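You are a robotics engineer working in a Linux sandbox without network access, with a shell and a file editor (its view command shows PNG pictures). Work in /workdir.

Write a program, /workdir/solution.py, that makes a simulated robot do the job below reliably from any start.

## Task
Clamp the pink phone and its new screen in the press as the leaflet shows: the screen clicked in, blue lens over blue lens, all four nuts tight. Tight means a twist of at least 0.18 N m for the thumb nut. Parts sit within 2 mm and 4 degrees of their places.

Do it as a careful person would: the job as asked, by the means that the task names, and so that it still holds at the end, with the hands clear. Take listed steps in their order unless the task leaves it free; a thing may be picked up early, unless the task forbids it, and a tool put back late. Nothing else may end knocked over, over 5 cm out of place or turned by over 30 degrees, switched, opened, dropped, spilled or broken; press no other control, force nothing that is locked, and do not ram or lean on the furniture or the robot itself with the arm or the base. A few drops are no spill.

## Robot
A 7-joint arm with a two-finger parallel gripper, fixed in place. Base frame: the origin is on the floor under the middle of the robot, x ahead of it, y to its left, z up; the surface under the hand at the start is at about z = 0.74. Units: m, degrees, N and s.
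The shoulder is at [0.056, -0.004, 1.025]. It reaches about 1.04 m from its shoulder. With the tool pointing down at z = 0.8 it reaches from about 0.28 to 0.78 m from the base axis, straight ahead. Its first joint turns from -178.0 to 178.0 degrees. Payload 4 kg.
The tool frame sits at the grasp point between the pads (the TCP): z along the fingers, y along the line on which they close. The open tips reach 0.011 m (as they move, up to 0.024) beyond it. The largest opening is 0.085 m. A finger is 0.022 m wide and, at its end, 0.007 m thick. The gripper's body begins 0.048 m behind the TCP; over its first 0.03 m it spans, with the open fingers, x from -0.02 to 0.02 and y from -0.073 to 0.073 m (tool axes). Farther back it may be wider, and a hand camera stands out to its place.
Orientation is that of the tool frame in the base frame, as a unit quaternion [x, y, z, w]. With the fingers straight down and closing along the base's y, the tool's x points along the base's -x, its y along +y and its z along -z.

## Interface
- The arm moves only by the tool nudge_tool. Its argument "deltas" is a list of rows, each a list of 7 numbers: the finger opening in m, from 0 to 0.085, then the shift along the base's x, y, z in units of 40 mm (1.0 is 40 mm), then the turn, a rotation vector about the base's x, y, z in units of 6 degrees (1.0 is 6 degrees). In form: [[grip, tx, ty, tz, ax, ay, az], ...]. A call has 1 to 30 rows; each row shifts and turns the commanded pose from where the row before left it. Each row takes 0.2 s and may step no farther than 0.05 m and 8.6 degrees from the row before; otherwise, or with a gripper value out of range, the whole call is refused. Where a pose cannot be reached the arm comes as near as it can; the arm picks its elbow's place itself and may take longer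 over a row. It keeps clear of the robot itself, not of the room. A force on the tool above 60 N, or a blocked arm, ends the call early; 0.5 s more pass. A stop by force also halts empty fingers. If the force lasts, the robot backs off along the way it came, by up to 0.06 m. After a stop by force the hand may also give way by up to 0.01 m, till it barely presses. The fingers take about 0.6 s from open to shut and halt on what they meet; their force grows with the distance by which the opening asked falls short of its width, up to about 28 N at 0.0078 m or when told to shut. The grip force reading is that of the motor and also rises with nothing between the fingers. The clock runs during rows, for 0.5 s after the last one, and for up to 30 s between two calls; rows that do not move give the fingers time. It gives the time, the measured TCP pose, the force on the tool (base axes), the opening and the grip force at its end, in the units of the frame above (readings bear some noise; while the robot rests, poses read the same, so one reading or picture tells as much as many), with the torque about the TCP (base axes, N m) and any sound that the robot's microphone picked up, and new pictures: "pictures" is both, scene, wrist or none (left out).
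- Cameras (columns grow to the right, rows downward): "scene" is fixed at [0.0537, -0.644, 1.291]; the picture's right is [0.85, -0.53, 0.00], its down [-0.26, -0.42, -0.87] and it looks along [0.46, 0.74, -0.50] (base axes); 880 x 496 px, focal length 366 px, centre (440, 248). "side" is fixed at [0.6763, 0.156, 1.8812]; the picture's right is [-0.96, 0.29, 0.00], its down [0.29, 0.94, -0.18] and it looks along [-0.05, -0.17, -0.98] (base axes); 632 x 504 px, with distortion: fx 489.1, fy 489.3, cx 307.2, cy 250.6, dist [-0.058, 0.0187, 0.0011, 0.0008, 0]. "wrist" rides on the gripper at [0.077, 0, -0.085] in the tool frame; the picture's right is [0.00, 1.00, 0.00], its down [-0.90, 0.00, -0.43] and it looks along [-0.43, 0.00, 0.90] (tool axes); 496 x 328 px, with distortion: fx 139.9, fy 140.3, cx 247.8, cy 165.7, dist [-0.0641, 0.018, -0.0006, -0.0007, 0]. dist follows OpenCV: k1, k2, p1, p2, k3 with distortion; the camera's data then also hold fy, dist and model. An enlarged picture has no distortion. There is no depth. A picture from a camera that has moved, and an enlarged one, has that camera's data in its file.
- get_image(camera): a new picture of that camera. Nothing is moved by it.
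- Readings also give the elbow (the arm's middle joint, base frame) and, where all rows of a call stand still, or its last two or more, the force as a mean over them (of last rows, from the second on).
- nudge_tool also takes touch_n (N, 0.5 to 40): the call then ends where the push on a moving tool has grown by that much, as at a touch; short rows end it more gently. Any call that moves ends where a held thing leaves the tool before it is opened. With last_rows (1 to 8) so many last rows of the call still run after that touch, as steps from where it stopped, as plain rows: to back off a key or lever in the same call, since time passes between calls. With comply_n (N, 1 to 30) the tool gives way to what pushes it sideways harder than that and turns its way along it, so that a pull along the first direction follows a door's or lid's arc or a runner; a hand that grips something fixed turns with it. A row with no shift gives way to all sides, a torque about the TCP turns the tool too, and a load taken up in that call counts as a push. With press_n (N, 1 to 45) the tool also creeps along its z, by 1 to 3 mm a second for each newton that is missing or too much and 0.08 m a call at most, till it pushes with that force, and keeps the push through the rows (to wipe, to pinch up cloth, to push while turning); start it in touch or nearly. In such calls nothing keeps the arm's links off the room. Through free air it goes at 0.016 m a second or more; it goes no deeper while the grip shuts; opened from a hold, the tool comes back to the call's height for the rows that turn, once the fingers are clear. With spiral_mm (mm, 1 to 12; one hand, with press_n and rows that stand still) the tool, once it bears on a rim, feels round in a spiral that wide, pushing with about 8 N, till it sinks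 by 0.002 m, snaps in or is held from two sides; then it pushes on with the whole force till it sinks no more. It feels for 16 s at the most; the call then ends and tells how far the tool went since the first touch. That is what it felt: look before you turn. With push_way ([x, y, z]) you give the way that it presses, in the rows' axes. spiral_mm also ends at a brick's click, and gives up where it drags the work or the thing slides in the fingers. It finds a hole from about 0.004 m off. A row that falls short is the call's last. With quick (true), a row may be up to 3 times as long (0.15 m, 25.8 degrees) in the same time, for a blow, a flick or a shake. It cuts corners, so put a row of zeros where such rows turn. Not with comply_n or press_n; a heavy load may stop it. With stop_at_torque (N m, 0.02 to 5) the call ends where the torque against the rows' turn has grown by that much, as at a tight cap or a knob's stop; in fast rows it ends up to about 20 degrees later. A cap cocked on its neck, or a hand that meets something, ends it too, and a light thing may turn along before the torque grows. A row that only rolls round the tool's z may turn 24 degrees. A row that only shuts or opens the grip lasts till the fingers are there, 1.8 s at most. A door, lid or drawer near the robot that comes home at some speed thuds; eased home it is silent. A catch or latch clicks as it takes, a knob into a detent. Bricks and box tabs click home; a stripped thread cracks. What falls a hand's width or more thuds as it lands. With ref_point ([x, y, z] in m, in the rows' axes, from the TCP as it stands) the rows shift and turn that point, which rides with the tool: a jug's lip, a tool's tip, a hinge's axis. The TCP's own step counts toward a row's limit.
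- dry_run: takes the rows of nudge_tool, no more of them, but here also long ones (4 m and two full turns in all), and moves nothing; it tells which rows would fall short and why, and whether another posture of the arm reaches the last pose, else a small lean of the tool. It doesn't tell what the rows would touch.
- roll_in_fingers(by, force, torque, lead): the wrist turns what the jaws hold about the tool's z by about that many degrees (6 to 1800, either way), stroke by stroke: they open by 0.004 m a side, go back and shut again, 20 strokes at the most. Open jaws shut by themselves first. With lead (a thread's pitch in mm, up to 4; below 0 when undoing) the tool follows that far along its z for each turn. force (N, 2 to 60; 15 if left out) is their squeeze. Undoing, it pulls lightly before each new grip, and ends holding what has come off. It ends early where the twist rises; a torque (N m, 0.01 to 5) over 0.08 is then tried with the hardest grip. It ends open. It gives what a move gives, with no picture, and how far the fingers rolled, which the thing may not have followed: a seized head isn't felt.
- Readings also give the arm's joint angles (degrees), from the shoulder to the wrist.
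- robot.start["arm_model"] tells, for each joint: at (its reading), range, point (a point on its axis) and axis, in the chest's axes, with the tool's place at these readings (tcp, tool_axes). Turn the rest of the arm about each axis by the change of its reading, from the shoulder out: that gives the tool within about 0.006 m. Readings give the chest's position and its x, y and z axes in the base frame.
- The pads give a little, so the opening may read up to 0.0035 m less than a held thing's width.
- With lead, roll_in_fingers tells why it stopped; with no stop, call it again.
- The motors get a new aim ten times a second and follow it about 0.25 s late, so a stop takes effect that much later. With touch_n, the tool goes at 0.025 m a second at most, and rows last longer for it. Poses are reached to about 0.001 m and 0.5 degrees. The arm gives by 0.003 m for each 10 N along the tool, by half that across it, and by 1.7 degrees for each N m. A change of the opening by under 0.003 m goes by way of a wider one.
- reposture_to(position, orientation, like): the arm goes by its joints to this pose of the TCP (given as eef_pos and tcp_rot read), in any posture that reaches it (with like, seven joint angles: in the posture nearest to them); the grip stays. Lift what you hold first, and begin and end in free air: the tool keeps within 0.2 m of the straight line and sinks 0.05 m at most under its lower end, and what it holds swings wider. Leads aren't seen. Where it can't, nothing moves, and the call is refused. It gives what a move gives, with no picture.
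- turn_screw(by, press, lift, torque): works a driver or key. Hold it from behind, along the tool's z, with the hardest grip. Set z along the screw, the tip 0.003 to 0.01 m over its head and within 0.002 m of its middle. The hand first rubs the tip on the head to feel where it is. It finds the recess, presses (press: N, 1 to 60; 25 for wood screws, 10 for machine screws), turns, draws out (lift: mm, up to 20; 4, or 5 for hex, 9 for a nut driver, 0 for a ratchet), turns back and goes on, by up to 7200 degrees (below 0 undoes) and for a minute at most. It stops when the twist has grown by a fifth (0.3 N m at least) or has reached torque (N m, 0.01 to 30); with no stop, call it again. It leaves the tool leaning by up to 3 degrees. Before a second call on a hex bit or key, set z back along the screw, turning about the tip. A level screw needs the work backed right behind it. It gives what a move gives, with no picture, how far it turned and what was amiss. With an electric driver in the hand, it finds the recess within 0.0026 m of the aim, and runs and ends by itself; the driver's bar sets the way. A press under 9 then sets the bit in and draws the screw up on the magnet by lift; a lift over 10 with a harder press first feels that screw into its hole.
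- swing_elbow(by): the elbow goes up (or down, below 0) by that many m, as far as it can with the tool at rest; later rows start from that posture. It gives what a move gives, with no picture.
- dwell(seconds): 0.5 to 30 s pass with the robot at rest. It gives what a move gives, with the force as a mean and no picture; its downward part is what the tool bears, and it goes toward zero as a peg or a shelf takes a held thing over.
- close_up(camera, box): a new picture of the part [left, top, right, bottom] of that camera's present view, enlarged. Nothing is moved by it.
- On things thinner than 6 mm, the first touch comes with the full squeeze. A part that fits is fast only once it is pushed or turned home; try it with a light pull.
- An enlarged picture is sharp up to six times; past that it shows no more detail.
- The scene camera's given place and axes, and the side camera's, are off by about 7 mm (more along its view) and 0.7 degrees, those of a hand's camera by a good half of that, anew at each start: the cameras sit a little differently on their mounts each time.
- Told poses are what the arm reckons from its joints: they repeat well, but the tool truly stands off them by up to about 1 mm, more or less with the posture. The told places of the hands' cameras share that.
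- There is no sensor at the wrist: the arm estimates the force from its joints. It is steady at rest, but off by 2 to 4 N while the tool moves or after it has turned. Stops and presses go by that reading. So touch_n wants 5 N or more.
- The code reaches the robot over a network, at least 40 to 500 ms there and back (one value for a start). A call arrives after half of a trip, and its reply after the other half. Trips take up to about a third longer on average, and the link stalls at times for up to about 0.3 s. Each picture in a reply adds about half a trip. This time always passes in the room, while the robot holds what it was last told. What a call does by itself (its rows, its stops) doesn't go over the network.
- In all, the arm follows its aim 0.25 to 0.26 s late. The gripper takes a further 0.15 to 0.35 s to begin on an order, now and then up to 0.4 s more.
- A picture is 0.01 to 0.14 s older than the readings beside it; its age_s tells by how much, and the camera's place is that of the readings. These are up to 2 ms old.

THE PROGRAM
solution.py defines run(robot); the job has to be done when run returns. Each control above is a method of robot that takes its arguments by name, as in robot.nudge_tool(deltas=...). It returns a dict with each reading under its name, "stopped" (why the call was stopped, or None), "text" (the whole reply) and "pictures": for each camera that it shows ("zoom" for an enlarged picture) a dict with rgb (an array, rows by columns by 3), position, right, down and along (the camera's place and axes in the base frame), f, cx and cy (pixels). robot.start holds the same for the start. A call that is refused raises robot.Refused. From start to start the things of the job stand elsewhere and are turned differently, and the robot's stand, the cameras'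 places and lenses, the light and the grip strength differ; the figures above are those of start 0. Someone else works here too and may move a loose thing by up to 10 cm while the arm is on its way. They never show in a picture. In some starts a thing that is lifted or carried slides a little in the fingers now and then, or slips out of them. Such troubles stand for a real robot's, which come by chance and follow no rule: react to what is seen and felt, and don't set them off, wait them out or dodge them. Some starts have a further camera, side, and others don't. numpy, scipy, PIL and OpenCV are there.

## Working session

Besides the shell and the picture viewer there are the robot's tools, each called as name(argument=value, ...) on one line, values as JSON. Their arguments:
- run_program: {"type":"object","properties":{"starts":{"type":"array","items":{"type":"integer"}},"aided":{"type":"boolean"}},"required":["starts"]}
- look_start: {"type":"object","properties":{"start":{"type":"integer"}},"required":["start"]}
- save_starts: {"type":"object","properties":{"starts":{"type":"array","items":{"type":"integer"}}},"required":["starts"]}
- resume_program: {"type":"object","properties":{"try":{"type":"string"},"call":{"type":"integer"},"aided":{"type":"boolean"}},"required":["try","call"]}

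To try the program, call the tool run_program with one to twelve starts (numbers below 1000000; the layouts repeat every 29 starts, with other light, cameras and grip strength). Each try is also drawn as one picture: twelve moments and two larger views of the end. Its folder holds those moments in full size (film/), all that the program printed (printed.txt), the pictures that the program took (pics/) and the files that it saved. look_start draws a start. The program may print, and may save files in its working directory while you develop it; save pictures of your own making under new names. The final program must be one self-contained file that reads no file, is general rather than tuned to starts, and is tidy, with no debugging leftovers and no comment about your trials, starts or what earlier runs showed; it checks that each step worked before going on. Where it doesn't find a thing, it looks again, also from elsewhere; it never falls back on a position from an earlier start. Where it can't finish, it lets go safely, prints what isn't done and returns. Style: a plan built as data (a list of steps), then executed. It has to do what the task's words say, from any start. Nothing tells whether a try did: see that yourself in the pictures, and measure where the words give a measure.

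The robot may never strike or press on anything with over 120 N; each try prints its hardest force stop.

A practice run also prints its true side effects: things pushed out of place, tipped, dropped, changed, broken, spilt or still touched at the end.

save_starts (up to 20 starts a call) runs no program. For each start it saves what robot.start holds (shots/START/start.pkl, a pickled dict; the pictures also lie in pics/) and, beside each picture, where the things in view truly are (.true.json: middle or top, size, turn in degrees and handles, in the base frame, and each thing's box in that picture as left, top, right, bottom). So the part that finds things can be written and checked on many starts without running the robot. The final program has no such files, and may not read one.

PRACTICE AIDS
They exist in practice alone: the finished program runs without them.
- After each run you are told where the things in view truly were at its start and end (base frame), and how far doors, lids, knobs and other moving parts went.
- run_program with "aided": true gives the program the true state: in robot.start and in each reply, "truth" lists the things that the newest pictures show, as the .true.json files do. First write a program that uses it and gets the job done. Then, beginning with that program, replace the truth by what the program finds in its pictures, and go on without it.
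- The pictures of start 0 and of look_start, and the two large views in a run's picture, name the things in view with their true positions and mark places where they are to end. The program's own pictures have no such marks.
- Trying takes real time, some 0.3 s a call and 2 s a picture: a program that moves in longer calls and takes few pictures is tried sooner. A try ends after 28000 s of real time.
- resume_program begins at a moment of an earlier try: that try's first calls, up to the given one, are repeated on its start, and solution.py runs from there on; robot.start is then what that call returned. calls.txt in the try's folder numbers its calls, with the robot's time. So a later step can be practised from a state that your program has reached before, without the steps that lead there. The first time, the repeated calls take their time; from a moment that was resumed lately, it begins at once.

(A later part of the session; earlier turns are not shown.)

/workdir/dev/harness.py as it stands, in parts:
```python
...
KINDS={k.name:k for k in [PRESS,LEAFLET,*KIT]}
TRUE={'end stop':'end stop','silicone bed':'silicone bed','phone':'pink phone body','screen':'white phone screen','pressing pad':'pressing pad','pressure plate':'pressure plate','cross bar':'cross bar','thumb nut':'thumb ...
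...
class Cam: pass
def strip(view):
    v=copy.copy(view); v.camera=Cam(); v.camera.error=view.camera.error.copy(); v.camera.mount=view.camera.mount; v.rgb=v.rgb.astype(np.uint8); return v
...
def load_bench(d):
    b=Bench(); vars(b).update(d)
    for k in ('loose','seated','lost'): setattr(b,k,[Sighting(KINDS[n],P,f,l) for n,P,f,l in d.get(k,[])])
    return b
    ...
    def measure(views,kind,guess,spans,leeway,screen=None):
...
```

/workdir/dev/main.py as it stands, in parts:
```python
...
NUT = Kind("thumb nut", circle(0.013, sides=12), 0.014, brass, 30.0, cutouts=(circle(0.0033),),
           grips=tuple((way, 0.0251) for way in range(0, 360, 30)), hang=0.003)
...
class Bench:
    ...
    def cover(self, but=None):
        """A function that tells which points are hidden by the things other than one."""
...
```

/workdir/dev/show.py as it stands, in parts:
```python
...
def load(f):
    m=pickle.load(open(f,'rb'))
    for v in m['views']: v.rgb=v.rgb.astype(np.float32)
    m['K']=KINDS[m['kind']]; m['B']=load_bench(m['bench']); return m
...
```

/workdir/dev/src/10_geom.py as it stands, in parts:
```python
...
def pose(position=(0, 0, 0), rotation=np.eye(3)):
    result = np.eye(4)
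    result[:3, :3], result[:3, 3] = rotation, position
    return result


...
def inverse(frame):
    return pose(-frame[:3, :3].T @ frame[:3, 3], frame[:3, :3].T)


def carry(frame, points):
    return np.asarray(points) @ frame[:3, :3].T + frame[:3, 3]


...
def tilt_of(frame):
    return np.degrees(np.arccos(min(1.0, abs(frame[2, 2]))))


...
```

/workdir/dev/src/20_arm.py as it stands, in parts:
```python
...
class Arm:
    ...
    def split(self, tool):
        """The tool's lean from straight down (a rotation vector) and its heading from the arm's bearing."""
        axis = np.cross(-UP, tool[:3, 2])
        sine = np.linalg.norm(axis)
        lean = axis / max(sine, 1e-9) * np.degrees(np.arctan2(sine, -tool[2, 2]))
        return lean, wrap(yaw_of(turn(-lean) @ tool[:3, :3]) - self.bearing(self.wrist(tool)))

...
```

```bash
cd /workdir/runs; grep -E "TW |ROLL|END|== nuts" 023_start14/trace.txt | cut -c4-150
```

```text
nuts, heard so far snappopsnap
ROLL 0 720.0 None 
ROLL 0 720.0 None 
ROLL 0 180.0 None 
ROLL 1 9.0 the twist at the wrist rose to the torque asked for 
ROLL 1 720.0 None 
ROLL 1 720.0 None 
ROLL 1 171.0 None 
ROLL 2 720.0 None 
ROLL 2 720.0 None 
ROLL 2 180.0 None 
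ROLL 3 720.0 None 
ROLL 3 720.0 None 
ROLL 3 180.0 None 
TW 0 60 h=0.5 T -0.22 -0.05 -0.07 -0.13 -0.01 net -0.120 yaw 59.7 -0.00 w 25.3 24.0 F [0.7, -2.1, -0.9]  |||
TW 1 60 h=0.5 T -0.13 0.18 -0.10 -0.05 -0.10 net 0.050 yaw 59.9 0.00 w 25.3 25.3 F [0.6, -2.4, -1.4]  |||
TW 2 60 h=0.5 T 0.04 0.09 0.09 0.04 -0.05 net 0.090 yaw 59.7 0.00 w 24.0 24.0 F [-0.2, -2.4, -0.6]  |||
TW 3 60 h=0.5 T -0.08 -0.07 0.03 0.05 0.04 net 0.010 yaw 60.0 0.00 w 24.0 24.0 F [2.4, 2.4, -0.6]  |||
TW 0 60 h=0.4 T 0.04 -0.05 -0.01 -0.03 0.08 net -0.110 yaw 59.8 0.00 w 25.5 24.0 F [0.5, -1.3, -2.0]  |||
TW 1 60 h=0.4 T 0.08 -0.17 -0.02 -0.02 0.05 net -0.070 yaw 60.0 0.00 w 24.9 24.0 F [-1.0, -1.6, -0.6]  |||
TW 2 60 h=0.4 T 0.21 0.17 0.13 0.21 0.19 net 0.020 yaw 59.9 0.00 w 25.5 25.5 F [2.1, -1.3, -2.2]  |||
TW 3 60 h=0.4 T -0.15 -0.13 -0.13 -0.18 -0.20 net 0.020 yaw 60.3 0.00 w 25.5 25.5 F [1.9, -2.0, -2.3]  |||
TW 0 60 h=0.2 T -0.12 -0.19 -0.06 -0.07 -0.14 net 0.070 yaw 60.0 0.00 w 25.5 25.5 F [-0.6, -0.8, -0.1]  |||
TW 1 60 h=0.2 T 0.05 0.05 0.12 0.04 0.00 net 0.040 yaw 60.3 -0.23 w 25.5 25.5 F [1.4, -2.0, -0.6]  |||
TW 2 60 h=0.2 T 0.09 -0.01 0.14 0.09 0.20 net -0.110 yaw 59.7 0.00 w 25.5 25.5 F [2.7, -0.4, -1.6]  |||
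TW 3 60 h=0.2 T -0.02 -0.07 0.06 0.02 -0.04 net 0.060 yaw 60.0 0.00 w 25.5 25.5 F [4.0, 0.9, 0.3]  |||
TW 0 60 h=0.0 T -0.09 -0.14 -0.13 -0.06 -0.11 net 0.050 yaw 60.1 -0.00 w 25.5 25.5 F [2.7, 0.5, -1.1]  |||
TW 1 60 h=0.0 T 0.02 0.10 0.27 0.26 -0.02 net 0.280 yaw 60.2 0.00 w 25.5 25.5 F [3.3, -0.4, -2.7]  |||
TW 2 60 h=0.0 T 0.02 0.05 -0.07 -0.08 0.02 net -0.100 yaw 60.2 0.00 w 24.0 24.0 F [1.0, -2.9, -2.4]  |||
TW 3 60 h=0.0 T -0.15 -0.19 -0.05 -0.12 -0.02 net -0.100 yaw 60.3 0.00 w 24.0 24.0 F [4.1, 0.0, 0.0]  |||
TW 0 60 h=-0.1 T 0.02 0.09 0.05 0.07 0.07 net 0.000 yaw 59.7 0.00 w 24.0 24.0 F [0.7, -1.5, -1.1]  |||
TW 1 60 h=-0.1 T 0.04 0.06 0.11 0.07 -0.14 net 0.210 yaw 60.3 0.00 w 24.0 24.0 F [2.8, 0.3, -0.2]  |||
TW 2 60 h=-0.1 T 0.13 0.16 0.25 0.31 0.27 net 0.040 yaw 60.2 0.00 w 25.5 25.5 F [0.7, -2.3, -1.3]  |||
TW 3 60 h=-0.1 T -0.11 -0.03 0.08 0.13 -0.06 net 0.190 yaw 60.1 0.00 w 25.5 25.5 F [0.5, -1.9, -1.9]  |||
TW 0 60 h=-0.3 T -0.11 -0.13 0.01 -0.07 -0.02 net -0.050 yaw 60.1 0.00 w 25.5 25.5 F [0.6, -3.2, -0.9]  |||
TW 1 60 h=-0.3 T -0.02 -0.15 0.07 0.09 -0.02 net 0.110 yaw 59.9 0.00 w 25.5 25.5 F [0.6, 1.3, -2.5]  |||
TW 2 60 h=-0.3 T -0.02 -0.05 0.17 0.20 0.09 net 0.110 yaw 59.9 0.00 w 25.5 25.5 F [0.6, -3.9, -1.5]  |||
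TW 3 60 h=-0.3 T 0.02 0.11 0.14 0.27 0.25 net 0.020 yaw 60.0 0.00 w 25.5 25.5 F [1.3, 0.4, -1.5]  |||
TW 0 60 h=-0.5 T 0.01 -0.07 0.08 0.06 0.16 net -0.100 yaw 59.9 0.00 w 25.5 25.5 F [0.0, -3.5, 0.0]  |||
TW 1 60 h=-0.5 T 0.09 0.12 0.03 -0.07 0.06 net -0.130 yaw 60.3 0.00 w 25.5 25.5 F [-0.8, -0.6, -1.5]  |||
TW 2 60 h=-0.5 T 0.07 -0.08 0.14 0.12 0.04 net 0.080 yaw 60.1 0.00 w 24.0 24.0 F [1.0, -4.4, 1.3]  |||
TW 3 60 h=-0.5 T -0.08 0.01 -0.13 -0.12 0.03 net -0.150 yaw 59.9 0.00 w 24.0 24.0 F [0.9, -3.9, -2.1]  |||
TW 0 60 h=-0.6 T 0.01 -0.08 0.03 0.06 -0.11 net 0.170 yaw 59.7 0.00 w 24.0 24.0 F [-0.7, -2.7, 0.4]  ||pop|
TW 1 60 h=-0.6 T 0.12 -0.06 0.20 0.24 0.13 net 0.110 yaw 60.1 0.00 w 24.0 24.0 F [-0.3, -3.4, -1.8]  ||snap|
TW 2 60 h=-0.6 T 0.07 0.10 0.15 0.15 -0.09 net 0.240 yaw 60.3 0.00 w 25.5 24.0 F [0.1, -2.3, -0.7]  |||
TW 3 60 h=-0.6 T 0.01 -0.05 -0.14 -0.07 0.07 net -0.140 yaw 60.0 0.00 w 25.5 25.5 F [0.1, -0.5, -1.5]  |||
TW 0 60 h=-0.8 T 0.04 0.07 0.05 0.08 -0.05 net 0.130 yaw 60.0 0.00 w 25.5 24.0 F [2.4, 1.2, 0.8]  ||pop|snap
TW 1 60 h=-0.8 T -0.11 -0.03 0.32 0.15 0.20 net -0.050 yaw 60.1 0.00 w 25.5 24.0 F [-1.0, 0.7, 1.0]  |||
TW 2 60 h=-0.8 T -0.08 -0.07 0.20 0.09 0.10 net -0.010 yaw 59.8 0.00 w 25.5 24.0 F [0.9, -2.4, -1.2]  ||pop|snap
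TW 3 60 h=-0.8 T 0.09 -0.05 0.17 0.11 0.06 net 0.050 yaw 59.8 0.00 w 25.5 25.5 F [-0.5, -0.5, -0.7]  |||
TW 0 60 h=-1.0 T -0.01 -0.13 0.13 0.05 -0.11 net 0.160 yaw 59.8 -0.00 w 25.5 24.0 F [2.8, 1.5, -0.6]  |||
TW 1 60 h=-1.0 T -0.12 -0.02 0.11 0.08 0.00 net 0.080 yaw 60.1 0.00 w 25.5 24.0 F [3.8, -2.4, -1.2]  |||
TW 2 60 h=-1.0 T -0.03 0.04 0.20 0.20 0.11 net 0.090 yaw 59.9 0.00 w 25.5 24.0 F [1.7, -1.6, -1.3]  |||
TW 3 60 h=-1.0 T -0.04 -0.01 -0.01 -0.11 -0.21 net 0.100 yaw 59.9 0.00 w 24.0 24.0 F [1.2, -1.7, -2.3]  |||
TW 0 60 h=-1.1 T 0.02 0.09 0.25 0.13 0.14 net -0.010 yaw 59.9 0.00 w 25.5 24.0 F [6.3, 0.7, -0.9]  ||popsnap|pop
TW 1 60 h=-1.1 T -0.11 -0.02 0.24 0.10 0.00 net 0.100 yaw 59.9 0.00 w 25.5 24.0 F [-0.2, 0.1, -0.1]  |snap||
TW 2 60 h=-1.1 T 0.00 -0.06 0.17 0.23 0.04 net 0.190 yaw 59.9 0.00 w 25.5 24.0 F [1.1, -3.4, 0.2]  |||
TW 3 60 h=-1.1 T -0.05 -0.05 0.15 0.31 0.10 net 0.210 yaw 59.9 0.00 w 25.5 24.0 F [-0.1, -2.4, -0.5]  |||
TW 0 60 h=-1.3 T 0.21 0.14 0.29 0.27 0.06 net 0.210 yaw 59.5 0.00 w 25.5 24.0 F [3.4, -1.8, -1.4]  ||popsnap|pop
TW 1 60 h=-1.3 T -0.03 -0.08 0.10 0.07 0.02 net 0.050 yaw 60.0 0.00 w 25.5 26.0 F [1.1, -2.9, -2.2]  |snap||
TW 2 60 h=-1.3 T 0.03 0.05 0.19 0.11 0.11 net 0.000 yaw 59.8 0.00 w 25.5 24.0 F [2.6, -2.1, -2.5]  |||
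TW 3 60 h=-1.3 T 0.17 -0.01 0.41 0.19 -0.05 net 0.240 yaw 60.0 0.00 w 25.5 24.0 F [1.4, -4.3, -1.7]  |||
ROLL 0 30.0 None 
ROLL 1 2.0 the twist at the wrist rose to the torque asked for 
ROLL 2 12.0 the twist at the wrist rose to the torque asked for 
ROLL 3 12.0 the twist at the wrist rose to the torque asked for 
 
```

```bash
cd /workdir/runs; cat > ../dev/tw.py <<'E'
import sys,re
for s in sys.argv[1:]:
    print('==',s); row=[]
    for l in open(f'/workdir/runs/{s}/trace.txt'):
        if l.startswith('   TW'):
            m=re.match(r'\s+TW (\d) (\d+) h=(\S+) T .* net (\S+) yaw (\S+) .*\] (.*)',l); k,by,h,net,yaw,snd=m.groups()
            snd=snd.strip().replace('snap','S').replace('pop','P'); snd='' if not snd.strip('|') else snd
            row.append(f'{float(net):.2f}{snd}')
            if k=='3':
                if float(h)<0.35: print(h,' '.join(row),end=' ;; ')
                row=[]
        elif re.match(r'   ROLL . \S+ (?!None)|END|== nuts',l): print('\n' if 'ROLL 0' in l else '',l.strip()[:40].replace('the twist at the wrist','TWIST'),re.findall('snap|pop|crack',l),end=' ')
    print()
E
python ../dev/tw.py 023_start{2,3,6,7,10,12}
```

```text
== 023_start2
 == nuts, heard so far snappopsnap ['snap', 'pop', 'snap'] 0.3 -0.02 0.05 0.02 0.07 ;; 0.3 0.01 -0.04 -0.04 -0.06 ;; 0.2 0.03 -0.02 0.09 -0.04 ;; 0.1 0.00 0.11 0.05 0.08 ;; 0.1 -0.04 0.02 -0.02 -0.08 ;; 0.0 -0.03 -0.04 -0.08 -0.03 ;; -0.0 0.01 0.07 -0.01 0.09 ;; -0.1 0.06 0.03 0.11 0.01 ;; -0.1 -0.03 0.01 -0.07 0.08 ;; -0.2 -0.04 0.04 0.03 -0.07 ;; -0.2 -0.01 0.00 -0.07 0.07 ;; -0.3 -0.01 -0.03 -0.01 -0.13 ;; -0.4 0.08 -0.01 -0.03 0.15 ;; -0.4 0.06 0.02 0.12 -0.04 ;; -0.5 0.04 -0.03 0.01 -0.02 ;; -0.5 -0.10 0.05 -0.03 -0.02||PS| ;; -0.6 0.01|P|SP|S -0.02P|S|| 0.06 -0.02||PS| ;; -0.6 0.03||P|S -0.04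 0.04 0.00 ;; -0.7 0.06 0.06 0.05 -0.02 ;; -0.7 0.00 0.03 -0.03 0.05 ;; -0.8 0.04 0.01 -0.03 0.06 ;; -0.9 0.05 0.06 0.17 0.00 ;; -0.9 0.02 0.11 0.04 0.06 ;; -1.0 -0.01 0.03 0.19 0.24 ;; -1.0 0.10 0.02 0.08 0.06 ;; -1.1 0.03 0.13 0.01 0.02 ;; -1.1 0.09 0.10 0.07 0.05 ;; -1.2 0.01 0.04 0.07 0.14 ;; -1.2 0.51 0.05 -0.02 0.12 ;; -1.3 0.41 0.38 0.05 0.05 ;; 
 ROLL 0 11.0 TWIST rose  []  ROLL 1 17.0 TWIST rose  []  ROLL 2 13.0 TWIST rose  []  ROLL 3 18.0 TWIST rose  []  END [] 
== 023_start3
 == nuts, heard so far snap ['snap'] 0.3 0.03 -0.01 -0.02 0.06 ;; 0.2 0.00 -0.01 -0.02 -0.10 ;; 0.1 0.01 -0.05 0.01 -0.01 ;; 0.0 -0.05 -0.02 0.01 0.02 ;; -0.0 0.01 -0.06 -0.05 0.02 ;; -0.1 0.06 0.02 0.02 0.11 ;; -0.2 0.03 -0.10 -0.01 -0.01 ;; -0.3 -0.04 0.08 -0.01 0.04 ;; -0.4 0.03 0.00 -0.04 0.01 ;; -0.5 -0.07 -0.02 -0.04 0.08 ;; -0.5 0.05 -0.03 0.15 0.03 ;; -0.6 0.00 0.03 0.06 0.06 ;; -0.7 -0.01 0.01 0.02 -0.02 ;; -0.8 0.04 -0.04 0.00 -0.08 ;; -0.9 -0.02 0.02 0.06 0.05 ;; -1.0 0.01 0.05 0.18 0.07 ;; -1.0 0.11 -0.09 -0.03 -0.08 ;; -1.1 0.04 0.02 0.12 -0.02 ;; -1.2 0.02 -0.03 0.01 0.05 ;; -1.3 0.03 0.11 0.11 0.11 ;; 
 ROLL 0 17.0 TWIST rose  []  ROLL 1 18.0 TWIST rose  []  ROLL 2 2.0 TWIST rose t []  ROLL 3 2.0 TWIST rose t []  END [] 
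== 023_start6
 == nuts, heard so far snap ['snap'] 0.3 0.10 -0.04 -0.01 0.00 ;; 0.3 0.01 0.01 0.00 0.10 ;; 0.2 0.01 0.03 -0.03 -0.03 ;; 0.2 0.03 -0.02 0.02 0.01 ;; 0.2 0.01 0.05 -0.01 0.01 ;; 0.1 -0.04 -0.04 -0.03 -0.02 ;; 0.1 -0.01 -0.03 -0.02 0.05 ;; 0.0 0.02 0.07 -0.03 0.05 ;; -0.0 0.08 -0.03 -0.01 -0.04 ;; -0.1 0.03 0.01 -0.03 0.03 ;; -0.1 -0.01 0.05 0.02 0.02 ;; -0.1 -0.01 0.02 0.02 0.05 ;; -0.2 0.05 0.07 -0.01 0.06 ;; -0.2 -0.01 0.00 -0.01 -0.03 ;; -0.3 -0.01 0.00 0.01 0.02 ;; -0.3 -0.01 0.00 0.00 0.05 ;; -0.3 0.00 -0.02 -0.03 -0.02 ;; -0.4 0.10 0.05 0.06 0.05 ;; -0.4 -0.02 -0.01 0.00 0.08 ;; -0.5 -0.03 -0.07 -0.02|P|S| -0.02|P|S| ;; -0.5 -0.02||PS| 0.06||P|S -0.01|P|S|P 0.01|S||P ;; -0.6 0.07|S|P| 0.08||SP|S 0.01|P||S -0.04||P| ;; -0.6 0.00|S|PS| 0.08|P|| 0.04||S| 0.04||PS|P ;; -0.6 0.05||S| -0.01||P| 0.07|S|| -0.01||PS|P ;; -0.7 0.00|S|| -0.04 0.02 0.10 ;; -0.7 0.06 0.01 0.02 0.01 ;; -0.8 0.01 0.03 0.06 0.05 ;; -0.8 -0.02 -0.10 0.01 0.06 ;; -0.8 0.13 0.07 0.06 0.04 ;; -0.9 0.02 0.04 -0.04 -0.02 ;; -0.9 0.06 0.08 0.04 0.08 ;; -1.0 0.05 0.15 -0.03 0.01 ;; -1.0 0.16 0.07 0.02 0.07 ;; -1.1 0.05 0.02 0.05 0.08 ;; -1.1 0.03 0.08 0.06 0.07 ;; -1.1 0.03 0.12 0.06 0.05 ;; -1.2 0.13 0.06 0.00 -0.04 ;; -1.2 0.07 0.09 0.06 0.03 ;; -1.3 -0.01 0.07 -0.03 0.05 ;; -1.3 0.03 -0.05 0.11 0.02 ;; 
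 ROLL 0 1.0 TWIST rose t []  ROLL 1 18.0 TWIST rose  []  ROLL 2 2.0 TWIST rose t []  ROLL 3 17.0 TWIST rose  []  END [] 
== 023_start7
 == nuts, heard so far snappopsnap ['snap', 'pop', 'snap']  ROLL 3 96.0 it has come off its thread a []  ROLL 3 11.0 it has come off its thread a []  ROLL 3 31.0 it has come off its thread a ['pop'] 0.3 0.05 -0.05 0.00 -0.06 ;; 0.2 -0.01 -0.05 -0.01 0.04 ;; 0.1 -0.06 -0.04 -0.02 0.06 ;; -0.1 -0.04 0.02 -0.02 -0.01 ;; -0.2 0.03 -0.02 0.05 -0.04 ;; -0.3 -0.03 -0.04 -0.07 -0.02 ;; -0.4 0.00 0.02 0.00 -0.01 ;; -0.6 0.02||P|S 0.01 0.05||PS| 0.01||PS| ;; -0.7 0.01||P| 0.04||S| 0.00|P|SP| 0.01|S|| ;; -0.8 0.04||P| 0.09||S| 0.04||P|S 0.02 ;; -0.9 0.00||P| 0.12||S| -0.05||P| -0.01||S| ;; -1.1 -0.01||P| 0.00||S| 0.04||P|S 0.06P||S| ;; -1.2 0.15 0.16 0.06||P| -0.02||S| ;; -1.3 0.20 0.20 0.26||P|S 0.15 ;; 
 ROLL 0 19.0 TWIST rose  []  ROLL 1 19.0 TWIST rose  []  ROLL 2 0.0 TWIST rose t []  ROLL 3 17.0 TWIST rose  []  END [] 
== 023_start10
 == nuts, heard so far snap ['snap'] 
 ROLL 0 9.0 TWIST rose t [] 0.3 0.04 0.09 0.07 0.02 ;; 0.3 0.00 0.01 0.02 0.01 ;; 0.2 0.03 0.00 0.19 0.02 ;; 0.1 -0.03 -0.10 0.03 0.07 ;; 0.1 -0.03 -0.06 0.02 0.00 ;; 0.0 0.02 -0.02 0.00 0.06 ;; -0.0 0.01 -0.04 -0.02 0.02 ;; -0.1 -0.01 -0.01 0.06 0.00 ;; -0.1 -0.01 -0.04 0.01 0.00 ;; -0.2 -0.02 0.03 0.14 0.07 ;; -0.2 0.03 -0.01 0.12 -0.04 ;; -0.3 0.02 0.01 0.03 -0.04 ;; -0.4 -0.04 0.03 -0.18 0.03 ;; -0.4 -0.03 0.14 0.02 0.01||P|S ;; -0.5 0.07 -0.03 0.02 0.03|P|| ;; -0.5 0.08 0.06||S|P -0.02||SP|S 0.04|P|S| ;; -0.6 -0.01|P||S 0.00P||S| 0.18|P|S| 0.03 ;; -0.6 -0.01 0.08 0.13 0.09 ;; -0.7 0.00 -0.08 0.09 -0.02 ;; -0.7 0.03 -0.03 0.00 -0.03 ;; -0.8 0.16 0.06 0.14 0.09 ;; -0.9 -0.07 0.04 -0.12 0.15 ;; -0.9 0.10 0.15 0.06 0.09 ;; -1.0 0.08 0.16 0.09 0.16 ;; -1.0 0.17 0.10 0.02 0.01 ;;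 -1.1 0.09 0.08 0.14 0.05 ;; -1.1 0.11 -0.05 0.22 0.24 ;; -1.2 0.11 0.09 0.20 0.37 ;; -1.2 -0.04 0.27 0.16 0.41 ;; -1.3 0.17 0.20 0.09 0.36 ;; 
 ROLL 0 18.0 TWIST rose  []  ROLL 1 1.0 TWIST rose t []  ROLL 2 17.0 TWIST rose  []  ROLL 3 17.0 TWIST rose  []  END [] 
== 023_start12
 == nuts, heard so far snap ['snap'] 0.3 -0.08 0.09 0.10 0.07 ;; 0.2 -0.03 0.00 -0.05 0.03 ;; 0.1 0.07 0.04 0.00 0.00 ;; 0.0 0.06 -0.04 -0.04 0.02 ;; -0.0 0.02 0.01 -0.02 -0.04 ;; -0.1 -0.03 0.06 0.05 0.00 ;; -0.2 0.02 -0.05 0.08 -0.19 ;; -0.3 -0.07 0.01 0.13 -0.04 ;; -0.4 0.06 0.13 0.08 0.24 ;; -0.5 0.06 0.04 0.00 0.03 ;; -0.5 0.20 0.08 0.02 0.03 ;; -0.6 -0.01 0.12 -0.02 0.14 ;; -0.7 0.07 0.00 0.15 -0.01 ;; -0.8 0.06 0.07 0.04 0.04 ;; -0.9 0.17 0.25 0.06 0.01 ;; -1.0 -0.06 -0.07 -0.08 0.11 ;; -1.0 0.06 -0.01 0.03 0.10 ;; -1.1 0.08 -0.03 0.07 -0.05 ;; -1.2 0.11 0.05 0.01 0.13 ;; -1.3 -0.06 -0.09 0.02 0.07 ;; 
 ROLL 0 17.0 TWIST rose  []  ROLL 1 2.0 TWIST rose t []  ROLL 2 17.0 TWIST rose  []  ROLL 3 2.0 TWIST rose t []  END [] 
```

```bash
cd /workdir/runs; grep -l "roll_" 0[01]*/trace.txt 0[01]*/calls.txt 2>/dev/null; for d in $(grep -l "roll_" 0[01]*/calls.txt); do echo $d; grep -c roll_ $d; done; grep -nE "ROLL 3|roll_" 023_start7/trace.txt | tail -16 | sed -E 's/ j=\[[^]]*\]//' | cut -c1-220 | head -12
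```

```text
018_start0/trace.txt
018_start0/calls.txt
018_start0/calls.txt
4
851:   ROLL 3 96.0 it has come off its thread and is still held 
857:566 roll_ by=720 lead=1.0 torqu=0.08 t=1189.3 p=[0.6884,0.2049,0.8267] F=[-0.8,2.5,-1.3] w=0.0239 it has come off its thread and is still held {'fingers rolled': 11.0,'strokes': 1}
858:   ROLL 3 11.0 it has come off its thread and is still held 
862:570 roll_ by=720 lead=1.0 torqu=0.08 t=1197.2 p=[0.6883,0.2051,0.8271] F=[0.3,1.1,-0.1] w=0.0239 it has come off its thread and is still held {'heard': 'pop','fingers rolled': 31.0,'strokes': 1}
863:   ROLL 3 31.0 it has come off its thread and is still held pop
867:574 roll_ by=720 lead=1.0 torqu=0.08 t=1251.9 p=[0.6889,0.2046,0.8253] F=[-0.9,-1.3,-0.3] w=0.0379  {'heard': 'snap','fingers rolled': 720.0,'strokes': 5}
868:   ROLL 3 720.0 None snap
872:578 roll_ by=720 lead=1.0 torqu=0.08 t=1309.8 p=[0.688,0.2058,0.8253] F=[0.0,-0.5,0.8] w=0.0372  {'fingers rolled': 720.0,'strokes': 5}
873:   ROLL 3 720.0 None 
878:583 roll_ by=42.0 lead=1.0 torqu=0.08 t=1324.9 p=[0.6886,0.2052,0.8226] F=[1.5,1.1,-0.3] w=0.036  {'fingers rolled': 42.0,'strokes': 1}
879:   ROLL 3 42.0 None 
1661:1301 roll_ by=30 lead=1.0 torqu=0.2 t=2433.8 p=[0.6897,0.1339,0.8204] F=[-1.9,1.6,-1.1] w=0.0392 the twist at the wrist rose to the torque asked fo {'fingers rolled': 19.0,'strokes': 2}
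```

```bash
cd /workdir/runs; cat 018_start0/solution.py | head -50; cat 018_start0/printed.txt | cut -c1-200 | head -40; sed -n 838,850p 023_start7/trace.txt | sed -E 's/ j=\[[^]]*\]//' | cut -c1-200; grep -E "^== |heard" 023_start7/trace.txt | sed -E 's/ j=\[[^]]*\]//' | cut -c1-150 | sed -n 8,22p
```

```text
import sys
sys.path.insert(0,'/workdir/dev')
from harness import *
def run(robot):
    w,px=steps(robot)
    arm,bench=w.arm,w.bench
    t=time.process_time()
    home,place=w.bring(NUT,level(STUD_X,-STUD_Y,0.054),STUD_HEIGHT)
    print('cpu',time.process_time()-t,'in hand',mm(w.in_hand[:3,3]))
    scene(w,px,r=25)
    save(w,px,'nut_over'); pickle.dump((home,place,w.in_hand),open('nut.pkl','wb')); print('over at call',px.n)
    h=w.sink(home)
    print(h,news(arm.reading))
    scene(w,px,r=25)
    arm.rest(2,press_n=10,spiral_mm=3)
    print(mm(gap(home,arm.pose)[0]),news(arm.reading),arm.reading['contact_force'])
    scene(w,px,r=25)
    print('call',px.n)
    for by,tq in ((720,0.08),(1800,0.08),(1800,0.08),(720,0.25)):
        r=arm.command('roll_in_fingers',by=by,lead=1.0,torque=tq)
        print(px.n,mm(gap(home,arm.pose)[0]),np.round(gap(home,arm.pose)[1],1),r['time_s'],r['grip_width'],r['joint angles'][6],r['torque'],news(r))
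        scene(w,px,r=25)
    print({k:v for k,v in r.items() if k not in('text',)})
    w.camera.look_at(carry(bench.press@place,NUT.points),0.02)
== 0 survey the table done; state_1 at call 38
stop at [-0.2   0.4  -0.12] [-0.17 -0.    0.07]
placed [ 0.17  0.18 -0.17] [0.35 0.14 0.28]
== 1 set the first end stop done; state_2 at call 69
Traceback (most recent call last):
  File "/workdir/dev/main.py", line 1102, in bring
    self.travel(shifted(bench.press @ place @ inverse(self.in_hand), UP * over))
    ~~~~~~~~~~~^^^^^^^^^^^^^^^^^^^^^^^^^^^^^^^^^^^^^^^^^^^^^^^^^^^^^^^^^^^^^^^^^
  File "/workdir/dev/main.py", line 960, in travel
    self.expect(arm.line(ups[0]) or arm.follow(path) or arm.line(target) or arm.rest(1))
    ~~~~~~~~~~~^^^^^^^^^^^^^^^^^^^^^^^^^^^^^^^^^^^^^^^^^^^^^^^^^^^^^^^^^^^^^^^^^^^^^^^^^
  File "/workdir/dev/main.py", line 965, in expect
    raise Trouble(f"the arm stopped: {stopped}")
main.Trouble: the arm stopped: stopped in row 1: the held thing left the tool; the commanded pose is now the measured one
cpu 4.244620879999999 in hand [ 1.1  0.3 12.4]
over at call 120
stop at [ 0.26 -0.9   6.52] [ 0.16 -0.28  0.01]
stop at [ 0.26 -0.9   6.52] [ 0.16 -0.28  0.01]
0.0065226277406954525 ["stopped in row 5: the force on the tool changed by as much as was asked; the commanded pose now lies on the row's line, as far along as the tool got"]
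[ 1.1 -1.2  5.5] ['the tool went since the first touch: [0.0008, -0.0002, -0.001]'] [-1.3, 3.3, 7.1]
call 125
126 [ 1.1 -1.2  3.5] [  -1.9    3.1 -177.1] 273.4 0.0373 -139.9 [0.36, -0.68, -0.32] ['fingers rolled: 720.0', 'strokes: 5']
128 [ 1.8 -1.6  0.2] [  1.   -2.8 152.8] 334.7 0.0373 -166.2 [0.02, -0.43, -0.37] ['fingers rolled: 750.0', 'strokes: 5']
130 [ 0.7 -2.1 -1.8] [   1.7    2.2 -104.5] 401.1 0.0367 -77.1 [0.11, -0.24, -0.22] ['fingers rolled: 656.0', 'strokes: 6', 'stopped: the twist at the wrist rose to the torque asked for']
132 [ 0.5 -1.8 -1.8] [   1.6    2.9 -134.6] 414.4 0.0381 -102.3 [0.06, -0.51, -0.35] ['fingers rolled: 12.0', 'strokes: 2', 'stopped: the twist at the wrist rose to the torque asked for']
{'stopped': 'the twist at the wrist rose to the torque asked for', 'time_s': 414.4, 'eef_pos': [0.5923, -0.067, 0.8183], 'tcp_rot': [-0.388, 0.921, 0.017, 0.014], 'contact_force': [-3.1, -0.6, 0.8], '
549 nudge delta=1 touch=10 t=1147.1 p=[0.5951,0.1332,0.8226] F=[-0.4,0.6,-0.5] w=0.0392  
550 roll_ by=180.0 lead=1.0 torqu=0.08 t=1156.8 p=[0.5945,0.1323,0.8225] F=[-0.9,-0.2,-1.1] w=0.0372  {'fingers rolled': 180.0,'strokes': 2}
   ROLL 2 180.0 None 
551 nudge delta=3 t=1158.6 p=[0.5945,0.1323,0.8225] F=[-0.7,-0.2,-0.9] w=0.0392  
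552 nudge delta=3 t=1159.8 p=[0.5939,0.1321,0.8427] F=[0.5,-0.3,-2.2] w=0.0392  
553 nudge delta=1 t=1160.8 p=[0.5942,0.1329,0.8555] F=[0.7,-1.3,-0.1] w=0.0392  
554 nudge delta=25 t=1166.4 p=[0.6901,0.2042,0.8556] F=[-0.2,0.1,-0.3] w=0.0392  
555 nudge delta=1 t=1167.3 p=[0.6902,0.2049,0.8463] F=[0.4,1.1,1.1] w=0.0392  
556 nudge delta=1 t=1168.2 p=[0.6899,0.2048,0.8462] F=[-1.0,0.9,0.9] w=0.0392  
557 nudge delta=6 touch=10 t=1170.0 p=[0.6896,0.2044,0.8279] F=[0.7,0.7,-0.9] w=0.0392  
558 nudge delta=1 touch=10 t=1170.8 p=[0.6897,0.2044,0.8281] F=[0.2,0.3,0.0] w=0.0392  
559 nudge delta=1 t=1171.7 p=[0.6892,0.205,0.8282] F=[0.4,-1.2,0.1] w=0.0392  
560 roll_ by=720 lead=1.0 torqu=0.08 t=1178.2 p=[0.6889,0.2046,0.8285] F=[0.8,0.4,-1.2] w=0.0239 it has come off its thread and is still held {'fingers rolled': 96.0,'strokes': 2}
== 6 lay on the pad
== 7 lay on the plate
== 8 set the first bar
330 nudge delta=6 touch=6 t=511.7 p=[0.6426,0.1336,0.8135] F=[-0.7,-0.3,0.1] w=0.0181 row 6: TOUCH {'heard': 'pop'}
331 nudge delta=3 t=513.4 p=[0.6421,0.1336,0.8131] F=[1.2,0.4,-0.9] w=0.0293  {'heard': 'snap'}
== 9 set the second bar
== 10 set nut 1 on its stud
== 11 set nut 2 on its stud
== 12 set nut 3 on its stud
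== 13 set nut 4 on its stud
== nuts, heard so far snappopsnap
570 roll_ by=720 lead=1.0 torqu=0.08 t=1197.2 p=[0.6883,0.2051,0.8271] F=[0.3,1.1,-0.1] w=0.0239 it has come off its thread and is still held {'heard'
574 roll_ by=720 lead=1.0 torqu=0.08 t=1251.9 p=[0.6889,0.2046,0.8253] F=[-0.9,-1.3,-0.3] w=0.0379  {'heard': 'snap','fingers rolled': 720.0,'strokes'
992 nudge delta=15 t=1951.2 p=[0.6893,0.1331,0.8208] F=[0.6,0.3,0.4] w=0.0239  {'heard': 'pop'}
994 nudge delta=3 t=1953.8 p=[0.6894,0.1331,0.8209] F=[0.2,1.0,-1.1] w=0.0392  {'heard': 'snap'}
```

```bash
cd /workdir/runs; awk '/^== 6/,0' 023_start5/trace.txt | grep -vE "^[0-9]+ (close|nudge delta=[0-9]+ t=.*\]  $)" | sed -E 's/ j=\[[^]]*\]//; s/ t=[0-9.]+//' | grep -vE "^     <(thumb|cross)" | cut -c1-170 | head -75
```

```text
== 6 lay on the pad
 > pick <pressing pad [ 499.  -146.4  758.2] yaw 102.0 tilt 0.0 q 0.99*1.00> <grip h180 l0.0 t0.0 a0.0>
   m044 remeasure pressing pad fit=1.00 all=1.00 looks=1.00 d=[ 0.8 -0.2 -0.1] r=[-0.   0.1  0.1] true-seen=[-0.  -0.4 -0.6] tilt 0
249 nudge delta=7 touch=10 p=[0.499,-0.1455,0.7714] F=[0.3,-1.4,1.8] w=0.0732  
250 nudge delta=1 touch=10 p=[0.4991,-0.1453,0.7718] F=[0.1,0.0,0.0] w=0.0732  
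 < pick True
 > line_up [[ 0.  0. 22.] -0.0] 0.0570
   m045 look_in_hand pressing pad fit=0.97 all=0.98 looks=1.00 d=[ 0.8 -0.7  0.1] r=[-0.  -0.   0.2] true-seen=[0.6 0.7 0.4] tilt 1
   m046 look_in_hand pressing pad fit=0.98 all=0.99 looks=1.00 d=[-0.1 -0.6  0.4] r=[ 0.  -0.3  0.3] true-seen=[ 0.5 -0.2  0.1] tilt 1
   m047 look_in_hand press fit=1.00 all=1.00 looks=1.00 d=[-0.1 -0.2  0.1] r=[-0.  0.  0.] 
 < line_up [[639.3 120.2 790.3] 89.8]
 > line_up [[ 0.  0. 22.] -0.0] 0.0140
   m048 look_in_hand pressing pad fit=0.97 all=0.98 looks=1.00 d=[ 1.1 -0.6  0.2] r=[-0.   0.   0.1] true-seen=[-0.1  1.5  0.4] tilt 1
   m049 look_in_hand pressing pad fit=0.99 all=0.99 looks=1.00 d=[-0.8 -0.6  1. ] r=[ 0.  -0.4  0.1] true-seen=[-0.1 -0.3 -0.3] tilt 1
   m050 look_in_hand press fit=0.96 all=0.97 looks=1.00 d=[-0.3  0.1  0.1] r=[-0.  0.  0.] 
 < line_up [[639.8 121.5 790.8] 89.8]
261 nudge delta=1 touch=10 p=[0.6399,0.122,0.8017] F=[-0.6,0.8,-0.3] w=0.0593  
268 nudge delta=15 touch=6 p=[0.6402,0.1217,0.7989] F=[1.1,-0.5,1.3] w=0.0593 row 8: TOUCH 
269 nudge delta=13 touch=6 p=[0.6403,0.1218,0.7985] F=[-0.7,-0.8,1.0] w=0.0593 row 7: TOUCH 
 > line_up [[ 0.  0. 22.] -0.0] 0.0140
   m051 look_in_hand pressing pad fit=1.00 all=1.00 looks=1.00 d=[ 0.2 -0.7  0.2] r=[-0.   0.  -0.1] true-seen=[-0.2  1.9 -0.2] tilt 1
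   m052 look_in_hand pressing pad fit=0.98 all=0.98 looks=1.00 d=[-1.5 -0.6  0.8] r=[ 0.  -0.3  0. ] true-seen=[-0.3  0.2 -0.9] tilt 1
   m053 look_in_hand press fit=0.98 all=0.99 looks=1.00 d=[-0.2  0.   0.2] r=[-0.  0.  0.] 
 < line_up [[639.7 121.5 790.8] 89.8]
273 nudge delta=1 touch=10 p=[0.6399,0.1216,0.8015] F=[0.4,-0.5,-0.2] w=0.0593  
274 nudge delta=15 touch=6 p=[0.64,0.122,0.7988] F=[1.2,0.0,1.3] w=0.0593 row 8: TOUCH 
275 nudge delta=13 touch=6 p=[0.6401,0.122,0.7989] F=[-0.5,-0.6,0.7] w=0.0593 row 6: TOUCH 
276 nudge delta=2 press=12 spira=3 p=[0.6405,0.1219,0.7937] F=[-1.2,0.5,-0.2] w=0.0587 row 2: it sank and bears again,or is held from tw {'the tool went since the first t
 > let_go
 > seen_at <pressing pad [640.6 120.8 779.3] yaw -89.4 tilt 1.1 q 0.99*1.00> [[639.8 119.9 776.3] -90.0]
   m054 remeasure pressing pad fit=1.00 all=1.00 looks=1.00 d=[-2.1 -0.6  1.4] r=[ 0.2  2.1 -0.1] true-seen=[ 0.  -0.1 -0.2] tilt 4
 < seen_at True
== 7 lay on the plate
 > pick <pressure plate [ 584.9 -127.9  758.4] yaw 102.0 tilt 0.0 q 1.00*1.00> <grip h180 l0.0 t0.0 a0.0>
   m055 remeasure pressure plate fit=1.00 all=1.00 looks=1.00 d=[ 0.9 -0.5  0.5] r=[0.  0.1 0. ] true-seen=[-0.2  0.   0.2] tilt 0
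286 nudge delta=8 touch=10 p=[0.5848,-0.1268,0.7706] F=[0.6,-0.3,-0.2] w=0.0728  
287 nudge delta=1 touch=10 p=[0.5848,-0.1266,0.7707] F=[0.0,0.2,0.1] w=0.0728  
 < pick True
 > line_up [[ 0.  0. 30.] -0.0] 0.0500
   m056 look_in_hand pressure plate fit=0.94 all=0.96 looks=1.00 d=[-0.3 -0.1 -0.2] r=[ 0.   0.  -0.2] true-seen=[ 0.6  0.4 -0. ] tilt 1
   m057 look_in_hand pressure plate fit=0.94 all=0.97 looks=1.00 d=[-0.  -0.1 -0.6] r=[ 0.  -0.1 -0.2] true-seen=[0.6 0.6 0.4] tilt 1
   m058 look_in_hand press fit=1.00 all=1.00 looks=1.00 d=[-0.2 -0.1 -0.1] r=[-0. -0.  0.] 
 < line_up [[639.6 119.3 796.4] 90.1]
 > line_up [[ 0.  0. 30.] -0.0] 0.0070
   m059 look_in_hand pressure plate fit=0.98 all=0.99 looks=1.00 d=[ 0.1 -0.6 -0.1] r=[-0.   0.   0.1] true-seen=[0.5 0.6 0.5] tilt 1
   m060 look_in_hand pressure plate fit=0.98 all=0.98 looks=1.00 d=[ 0.4 -0.6 -0.2] r=[-0.   0.1  0. ] true-seen=[0.5 0.9 0.6] tilt 1
   m061 look_in_hand press fit=0.99 all=0.99 looks=1.00 d=[-0.2 -0.1 -0.1] r=[ 0. -0.  0.] 
 < line_up [[639.5 119.3 796.5] 89.9]
298 nudge delta=1 touch=10 p=[0.6388,0.1189,0.8031] F=[0.8,-1.0,2.1] w=0.0587  
305 nudge delta=8 touch=6 p=[0.6397,0.1194,0.8] F=[0.5,0.4,0.8] w=0.0587 row 6: TOUCH 
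 > line_up [[ 0.  0. 30.] -0.0] 0.0070
   m062 look_in_hand pressure plate fit=0.65 all=0.73 looks=1.00 d=[ 0.6 -0.8  0.2] r=[-0.   0.   0.6] true-seen=[-0.1  0.7 -0.3] tilt 4
   m063 look_in_hand pressure plate fit=0.93 all=0.95 looks=1.00 d=[ 0.6 -0.8  0.2] r=[-0.   3.9 -0. ] true-seen=[-0.1  0.5 -0.3] tilt 4
   m064 look_in_hand press fit=0.97 all=0.98 looks=1.00 d=[-0.   0.1 -0. ] r=[-0. -0. -0.] 
 < line_up [[639.6 119.9 796.2] 89.9]
309 nudge delta=1 touch=10 p=[0.6398,0.1191,0.802] F=[-0.4,-1.8,1.7] w=0.0587  
315 nudge delta=8 touch=6 p=[0.6392,0.1203,0.7999] F=[1.0,-0.5,2.3] w=0.0587 row 5: TOUCH 
316 nudge delta=2 press=12 spira=3 p=[0.6402,0.1206,0.7993] F=[1.2,-5.6,8.5] w=0.0587  {'the tool went since the first touch': [0.0009,0.0006,-0.0004]}
 > line_up [[ 0.  0. 30.] -0.0] 0.0070
   m065 look_in_hand pressure plate fit=0.42 all=0.44 looks=1.00 d=[ 1.6 -0.9  0.2] r=[-0.   0.   0.9] true-seen=[1.1 1.2 0.7] tilt 4
   m066 look_in_hand pressure plate fit=0.71 all=0.89 looks=1.00 d=[ 0.4 -0.2  1.3] r=[-0.   4.5 -0. ] true-seen=[ 0.5 -0.3 -0.4] tilt 4
!! lay on the plate: the pressure plate has slid too far in the fingers
 > recover
 > put_aside
325 nudge delta=16 touch=6 p=[0.3992,0.2458,0.7608] F=[-0.4,1.0,0.7] w=0.0587 row 16: TOUCH 
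326 nudge delta=4 touch=6 p=[0.399,0.2456,0.7608] F=[-0.5,-0.2,0.7] w=0.0587 row 4: TOUCH 
 > let_go
 > let_go
   stock1 cpu 1 missing []
     <pressure plate [398.3 243.8 748.1] yaw -90.9 tilt 0.0 q 1.00*1.00>
 > pick <pressure plate [398.3 243.8 748.1] yaw -90.9 tilt 0.0 q 1.00*1.00> <grip h180 l0.0 t0.0 a0.0>
   m067 remeasure pressure plate fit=1.00 all=1.00 looks=1.00 d=[-0.3  0.2 -0.1] r=[0.  0.1 0.1] true-seen=[ 0.5 -0.1 -0. ] tilt 0
   m068 remeasure pressure plate fit=1.00 all=1.00 looks=1.00 d=[-0.4  0.3 -0.1] r=[-0.   0.   0.1] true-seen=[ 0.4 -0.2 -0.1] tilt 0
   m069 remeasure pressure plate fit=1.00 all=1.00 looks=1.00 d=[-0.4  0.3 -0.1] r=[-0.3  0.   0.1] true-seen=[ 0.4 -0.2 -0.1] tilt 0
   m070 remeasure pressure plate fit=0.62 all=0.63 looks=1.00 d=[1.8 0.8 8.5] r=[ 0.1 -0.2 -0.1] true-seen=[-0.1  2.1  2.4] tilt 0
```

```bash
cd /workdir/runs; cat > ../dev/t_ins.py <<'E'
import re,glob,collections,sys
C=collections.defaultdict(list)
for f in sorted(sum((glob.glob(f'/workdir/runs/{r}_start*/trace.txt') for r in sys.argv[1:]),[])):
    step=None;seq=''
    for l in list(open(f))+['== end']:
        if l.startswith('== '):
            if step and seq: C[re.sub(r'first |second |\d+ ','',step)].append(seq if seq=='llo' else f"{f.split('/')[3][1:3]}s{f.split('/')[3][9:]}:{seq}")
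            step=l[3:].strip(); seq=''
        elif l.startswith(' > line_up'): seq+='l'
        elif 'spira=' in l: seq+='S'
        elif l.startswith(' > let_go'): seq+='o'
        elif l.startswith('!!'): seq+='!'
for k,v in C.items(): print(k,'first try',v.count('llo'),'/',len(v),' '.join(x[:30] for x in v if x!='llo'))
E
python ../dev/t_ins.py 021 022 023
```

```text
set the end stop first try 17 / 40 21s0:ollo 21s1:!oollo 21s1:ollo 21s4:ollo 21s5:ollo 22s10:ollo 22s13:!oo!oolllo 22s13:!ollo 22s14:ollo 22s2:ollo 22s3:ollo 22s7:ollo 22s7:ollo 22s8:!ollo 22s8:ollo 23s10:ollo 23s14:ollo 23s2:ollo 23s3:ollo 23s5:ollo 23s6:ollo 23s7:ollo 23s7:ollo
lay in the bed first try 14 / 20 21s0:!o!o!ollo 21s4:lllSo 22s12:lllo 22s13:lllo 22s14:lllo 23s12:lllo
lay in the phone first try 19 / 20 21s4:ollo
click in the screen first try 7 / 20 21s1:ollo 21s4:ollo 21s5:ollo 22s10:ollo 22s12:ollo 22s2:ollo 22s7:ollo 22s8:o!o!o!oll!o!o 23s10:ollo 23s12:ollo 23s2:ollo 23s5:ollo 23s7:ollo
lay on the pad first try 15 / 20 22s10:lllSo 23s12:lllSo 23s14:lllo 23s5:lllSo 23s6:lllo
lay on the plate first try 10 / 20 21s0:!o!o!ollo 21s1:l!oollo 21s4:l!oollo 21s5:l!oollo 22s10:llo!o!o!o!o!o! 22s13:!o!ollo!o!o!o! 22s2:llo!o!o!o!o!o! 22s7:llo!o!o!o!o!o! 22s8:!ollo!o!o!o!o! 23s5:lllSl!oolllSl!oo!o!o!olll
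set the bar first try 19 / 28 21s0:ollo 22s14:lllSo 22s14:lllSo 22s3:ollo 23s12:lllo 23s14:lllSo 23s3:ollo 23s6:lllSo 23s7:lllSo
set nut on its stud first try 42 / 56 21s0:!ollo 21s1:!ollo 21s4:ollo 22s12:ollo 22s14:olllo 23s10:lllSo 23s12:ollo 23s14:lllSo 23s14:lllo 23s14:ollo 23s2:lllSo 23s2:lllo 23s6:!ollo 23s7:ollo
run down nut 1 first try 0 / 4 21s0:!o!o!o!o!o! 21s1:!o!o!o!o!o! 21s4:!o!o!o!o!o! 21s5:!o!o!o!o!o!
```

```bash
cd /workdir/dev; cat > t_hand.py <<'E'
import sys,glob,re,pickle
from harness import *
from multiprocessing import Pool
cv2.setNumThreads(1)
def jobs():
    J=[]
    for f in sorted(glob.glob('/workdir/runs/02[123]_start*/trace.txt')):
        d=f[:-9]; n=0
        for l in open(f):
            if l.startswith(' < pick True'): n=0
            m=re.match(r'   (m\d+) look_in_hand (silicone bed|phone|screen|pressing pad|pressure plate|cross bar|end stop|thumb nut) .*true-seen',l)
            if m:
                if n%2==0 and n<6: J.append((d+m[1]+'.pkl',m[2],n//2))
                n+=1
    return J
def err(m,K,P):
    ts=[t for t in (m['truth'] if isinstance(m['truth'],list) else m['truth']['things']) if t['name']==TRUE[K.name]]
    c=carry(P,[0,K.outline[:,1].max()/2+K.outline[:,1].min()/2,-K.thickness/2]); t=min(ts,key=lambda t:np.linalg.norm(t['centre']-c))
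    tool=m['views'][0].tool; e=(t['centre']-c)*1e3
    return [e@tool[:3,0],e@tool[:3,1],e[2],t['tilt'],tilt_of(P)]
def one(j):
    m=pickle.load(open(j[0],'rb')); v=m['views'][0]; v.rgb=v.rgb.astype(np.float32); K=KINDS[m['kind']]; B=load_bench(m['bench'])
    B.loose=[p for p in B.loose if not (p.kind is K and np.linalg.norm(p.pose[:3,3]-m['guess'][:3,3])<0.02)]
    across=np.abs((inverse(v.tool)@m['guess'])[1,:2]) if K is not NUT else np.zeros(2)
    out=[]
    for sp,lw in [(np.r_[0.003-0.002*across,0.0005,0.3,0.3,1.0],None),(np.r_[0.012-0.011*across,0.007,0.5+12*across,1.0],None),
                  (np.r_[0.004-0.003*across,0.002,0.5+2*across,1.0],np.r_[0.002-0.001*across,0.0007,0.25+0.5*across,0.5])]:
        s=measure([v],K,m['guess'],sp,sp/2 if lw is None else lw,B.cover()); out.append(err(m,K,s.pose)+[s.outline])
    return j,np.array(out)
if __name__=='__main__':
    with Pool(2) as P: R=P.map(one,jobs())
    pickle.dump(R,open('/tmp/hand.pkl','wb'))
    for k in sorted({j[1] for j,_ in R}):
        for n in (0,1):
            A=np.array([o for j,o in R if j[1]==k and j[2]==n and o[:,5].max()>0.6 and np.abs(o[1,:2]).max()<5])
            print(f'{k[:10]:10s} look{n} n={len(A)}',' | '.join(f"x {A[:,i,0].mean():+.2f}±{A[:,i,0].std():.2f} mx{np.abs(A[:,i,0]).max():.1f} y {A[:,i,1].mean():+.2f}±{A[:,i,1].std():.2f} z {A[:,i,2].mean():+.1f}±{A[:,i,2].std():.1f}" for i in range(3)), 'tilted',(A[:,0,3]>0).sum())
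E
time python t_hand.py
```

```text
cross bar  look0 n=28 x -0.41±0.98 mx4.2 y -0.28±0.48 z -0.8±0.9 | x -0.46±0.68 mx1.9 y -0.27±0.48 z -1.0±0.6 | x -0.39±0.72 mx2.2 y -0.28±0.48 z -0.9±0.7 tilted 12
cross bar  look1 n=28 x -0.11±0.71 mx2.2 y -0.27±0.54 z -0.5±0.7 | x -0.42±0.66 mx2.4 y -0.27±0.53 z -1.1±0.7 | x -0.25±0.68 mx2.3 y -0.26±0.54 z -0.7±0.7 tilted 15
end stop   look0 n=40 x +0.26±0.78 mx1.9 y -0.22±0.65 z +0.2±0.7 | x +0.15±0.72 mx1.9 y -0.23±0.63 z +0.0±0.7 | x +0.20±0.73 mx1.9 y -0.23±0.64 z +0.1±0.7 tilted 5
end stop   look1 n=40 x +0.31±0.74 mx1.6 y -0.29±0.65 z +0.2±0.6 | x +0.19±0.65 mx1.6 y -0.29±0.65 z +0.1±0.6 | x +0.25±0.68 mx1.6 y -0.28±0.65 z +0.1±0.6 tilted 7
phone      look0 n=20 x -0.20±0.55 mx1.6 y -0.04±0.64 z -0.7±0.5 | x -0.18±0.54 mx1.6 y -0.03±0.64 z -0.7±0.5 | x -0.19±0.54 mx1.6 y -0.03±0.63 z -0.7±0.5 tilted 11
phone      look1 n=20 x -0.24±0.51 mx1.6 y -0.11±0.66 z -0.6±0.4 | x -0.26±0.53 mx1.7 y -0.11±0.65 z -0.7±0.4 | x -0.26±0.52 mx1.6 y -0.11±0.65 z -0.7±0.4 tilted 9
pressing p look0 n=20 x +0.46±0.64 mx2.0 y -0.13±0.69 z +0.1±0.6 | x +0.12±0.52 mx1.4 y -0.14±0.69 z +0.1±0.6 | x +0.24±0.60 mx1.5 y -0.12±0.68 z +0.0±0.6 tilted 15
pressing p look1 n=20 x +0.70±0.70 mx2.2 y -0.28±0.56 z +0.1±0.6 | x +0.36±0.55 mx1.3 y -0.28±0.56 z +0.0±0.5 | x +0.40±0.52 mx1.2 y -0.26±0.55 z +0.0±0.5 tilted 16
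pressure p look0 n=25 x +0.74±0.70 mx2.2 y +0.07±0.60 z -0.0±0.9 | x +0.46±0.72 mx1.9 y -0.10±0.97 z -1.3±1.8 | x +0.63±0.68 mx1.9 y +0.05±0.78 z -0.2±0.9 tilted 12
pressure p look1 n=22 x +0.87±0.71 mx2.4 y -0.36±0.69 z -0.0±0.6 | x +0.89±0.68 mx2.3 y -0.34±0.69 z +0.1±0.6 | x +0.88±0.67 mx2.1 y -0.35±0.69 z +0.1±0.4 tilted 10
screen     look0 n=20 x +0.06±0.60 mx1.2 y +0.14±0.68 z -0.1±0.6 | x +0.05±0.61 mx1.2 y +0.14±0.68 z -0.1±0.7 | x +0.06±0.61 mx1.2 y +0.14±0.68 z -0.1±0.7 tilted 18
screen     look1 n=19 x -0.03±0.64 mx1.8 y +0.05±0.65 z -0.1±0.7 | x -0.05±0.63 mx1.8 y +0.05±0.65 z -0.1±0.8 | x -0.05±0.63 mx1.8 y +0.05±0.66 z -0.1±0.8 tilted 18
silicone b look0 n=20 x +0.46±0.83 mx2.6 y -0.26±0.63 z +0.0±0.7 | x +0.18±0.52 mx1.2 y -0.26±0.62 z -0.1±0.6 | x +0.20±0.53 mx1.3 y -0.28±0.64 z -0.1±0.6 tilted 9
silicone b look1 n=20 x +0.64±0.74 mx2.1 y -0.27±0.67 z -0.0±0.5 | x +0.42±0.57 mx1.6 y -0.29±0.67 z -0.2±0.5 | x +0.45±0.58 mx1.7 y -0.28±0.67 z -0.2±0.5 tilted 12
thumb nut  look0 n=56 x -0.68±0.68 mx2.5 y -0.23±0.62 z -1.2±0.6 | x -0.43±0.74 mx3.0 y -0.24±0.62 z -0.9±0.8 | x -0.58±0.67 mx2.7 y -0.24±0.62 z -1.1±0.6 tilted 31
thumb nut  look1 n=56 x -0.59±0.78 mx2.6 y -0.27±0.60 z -1.1±0.7 | x -0.44±0.79 mx3.0 y -0.29±0.60 z -0.9±0.8 | x -0.55±0.73 mx2.8 y -0.27±0.60 z -1.0±0.7 tilted 32
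real	1m47.432s
user	3m30.733s
sys	0m2.202s
```

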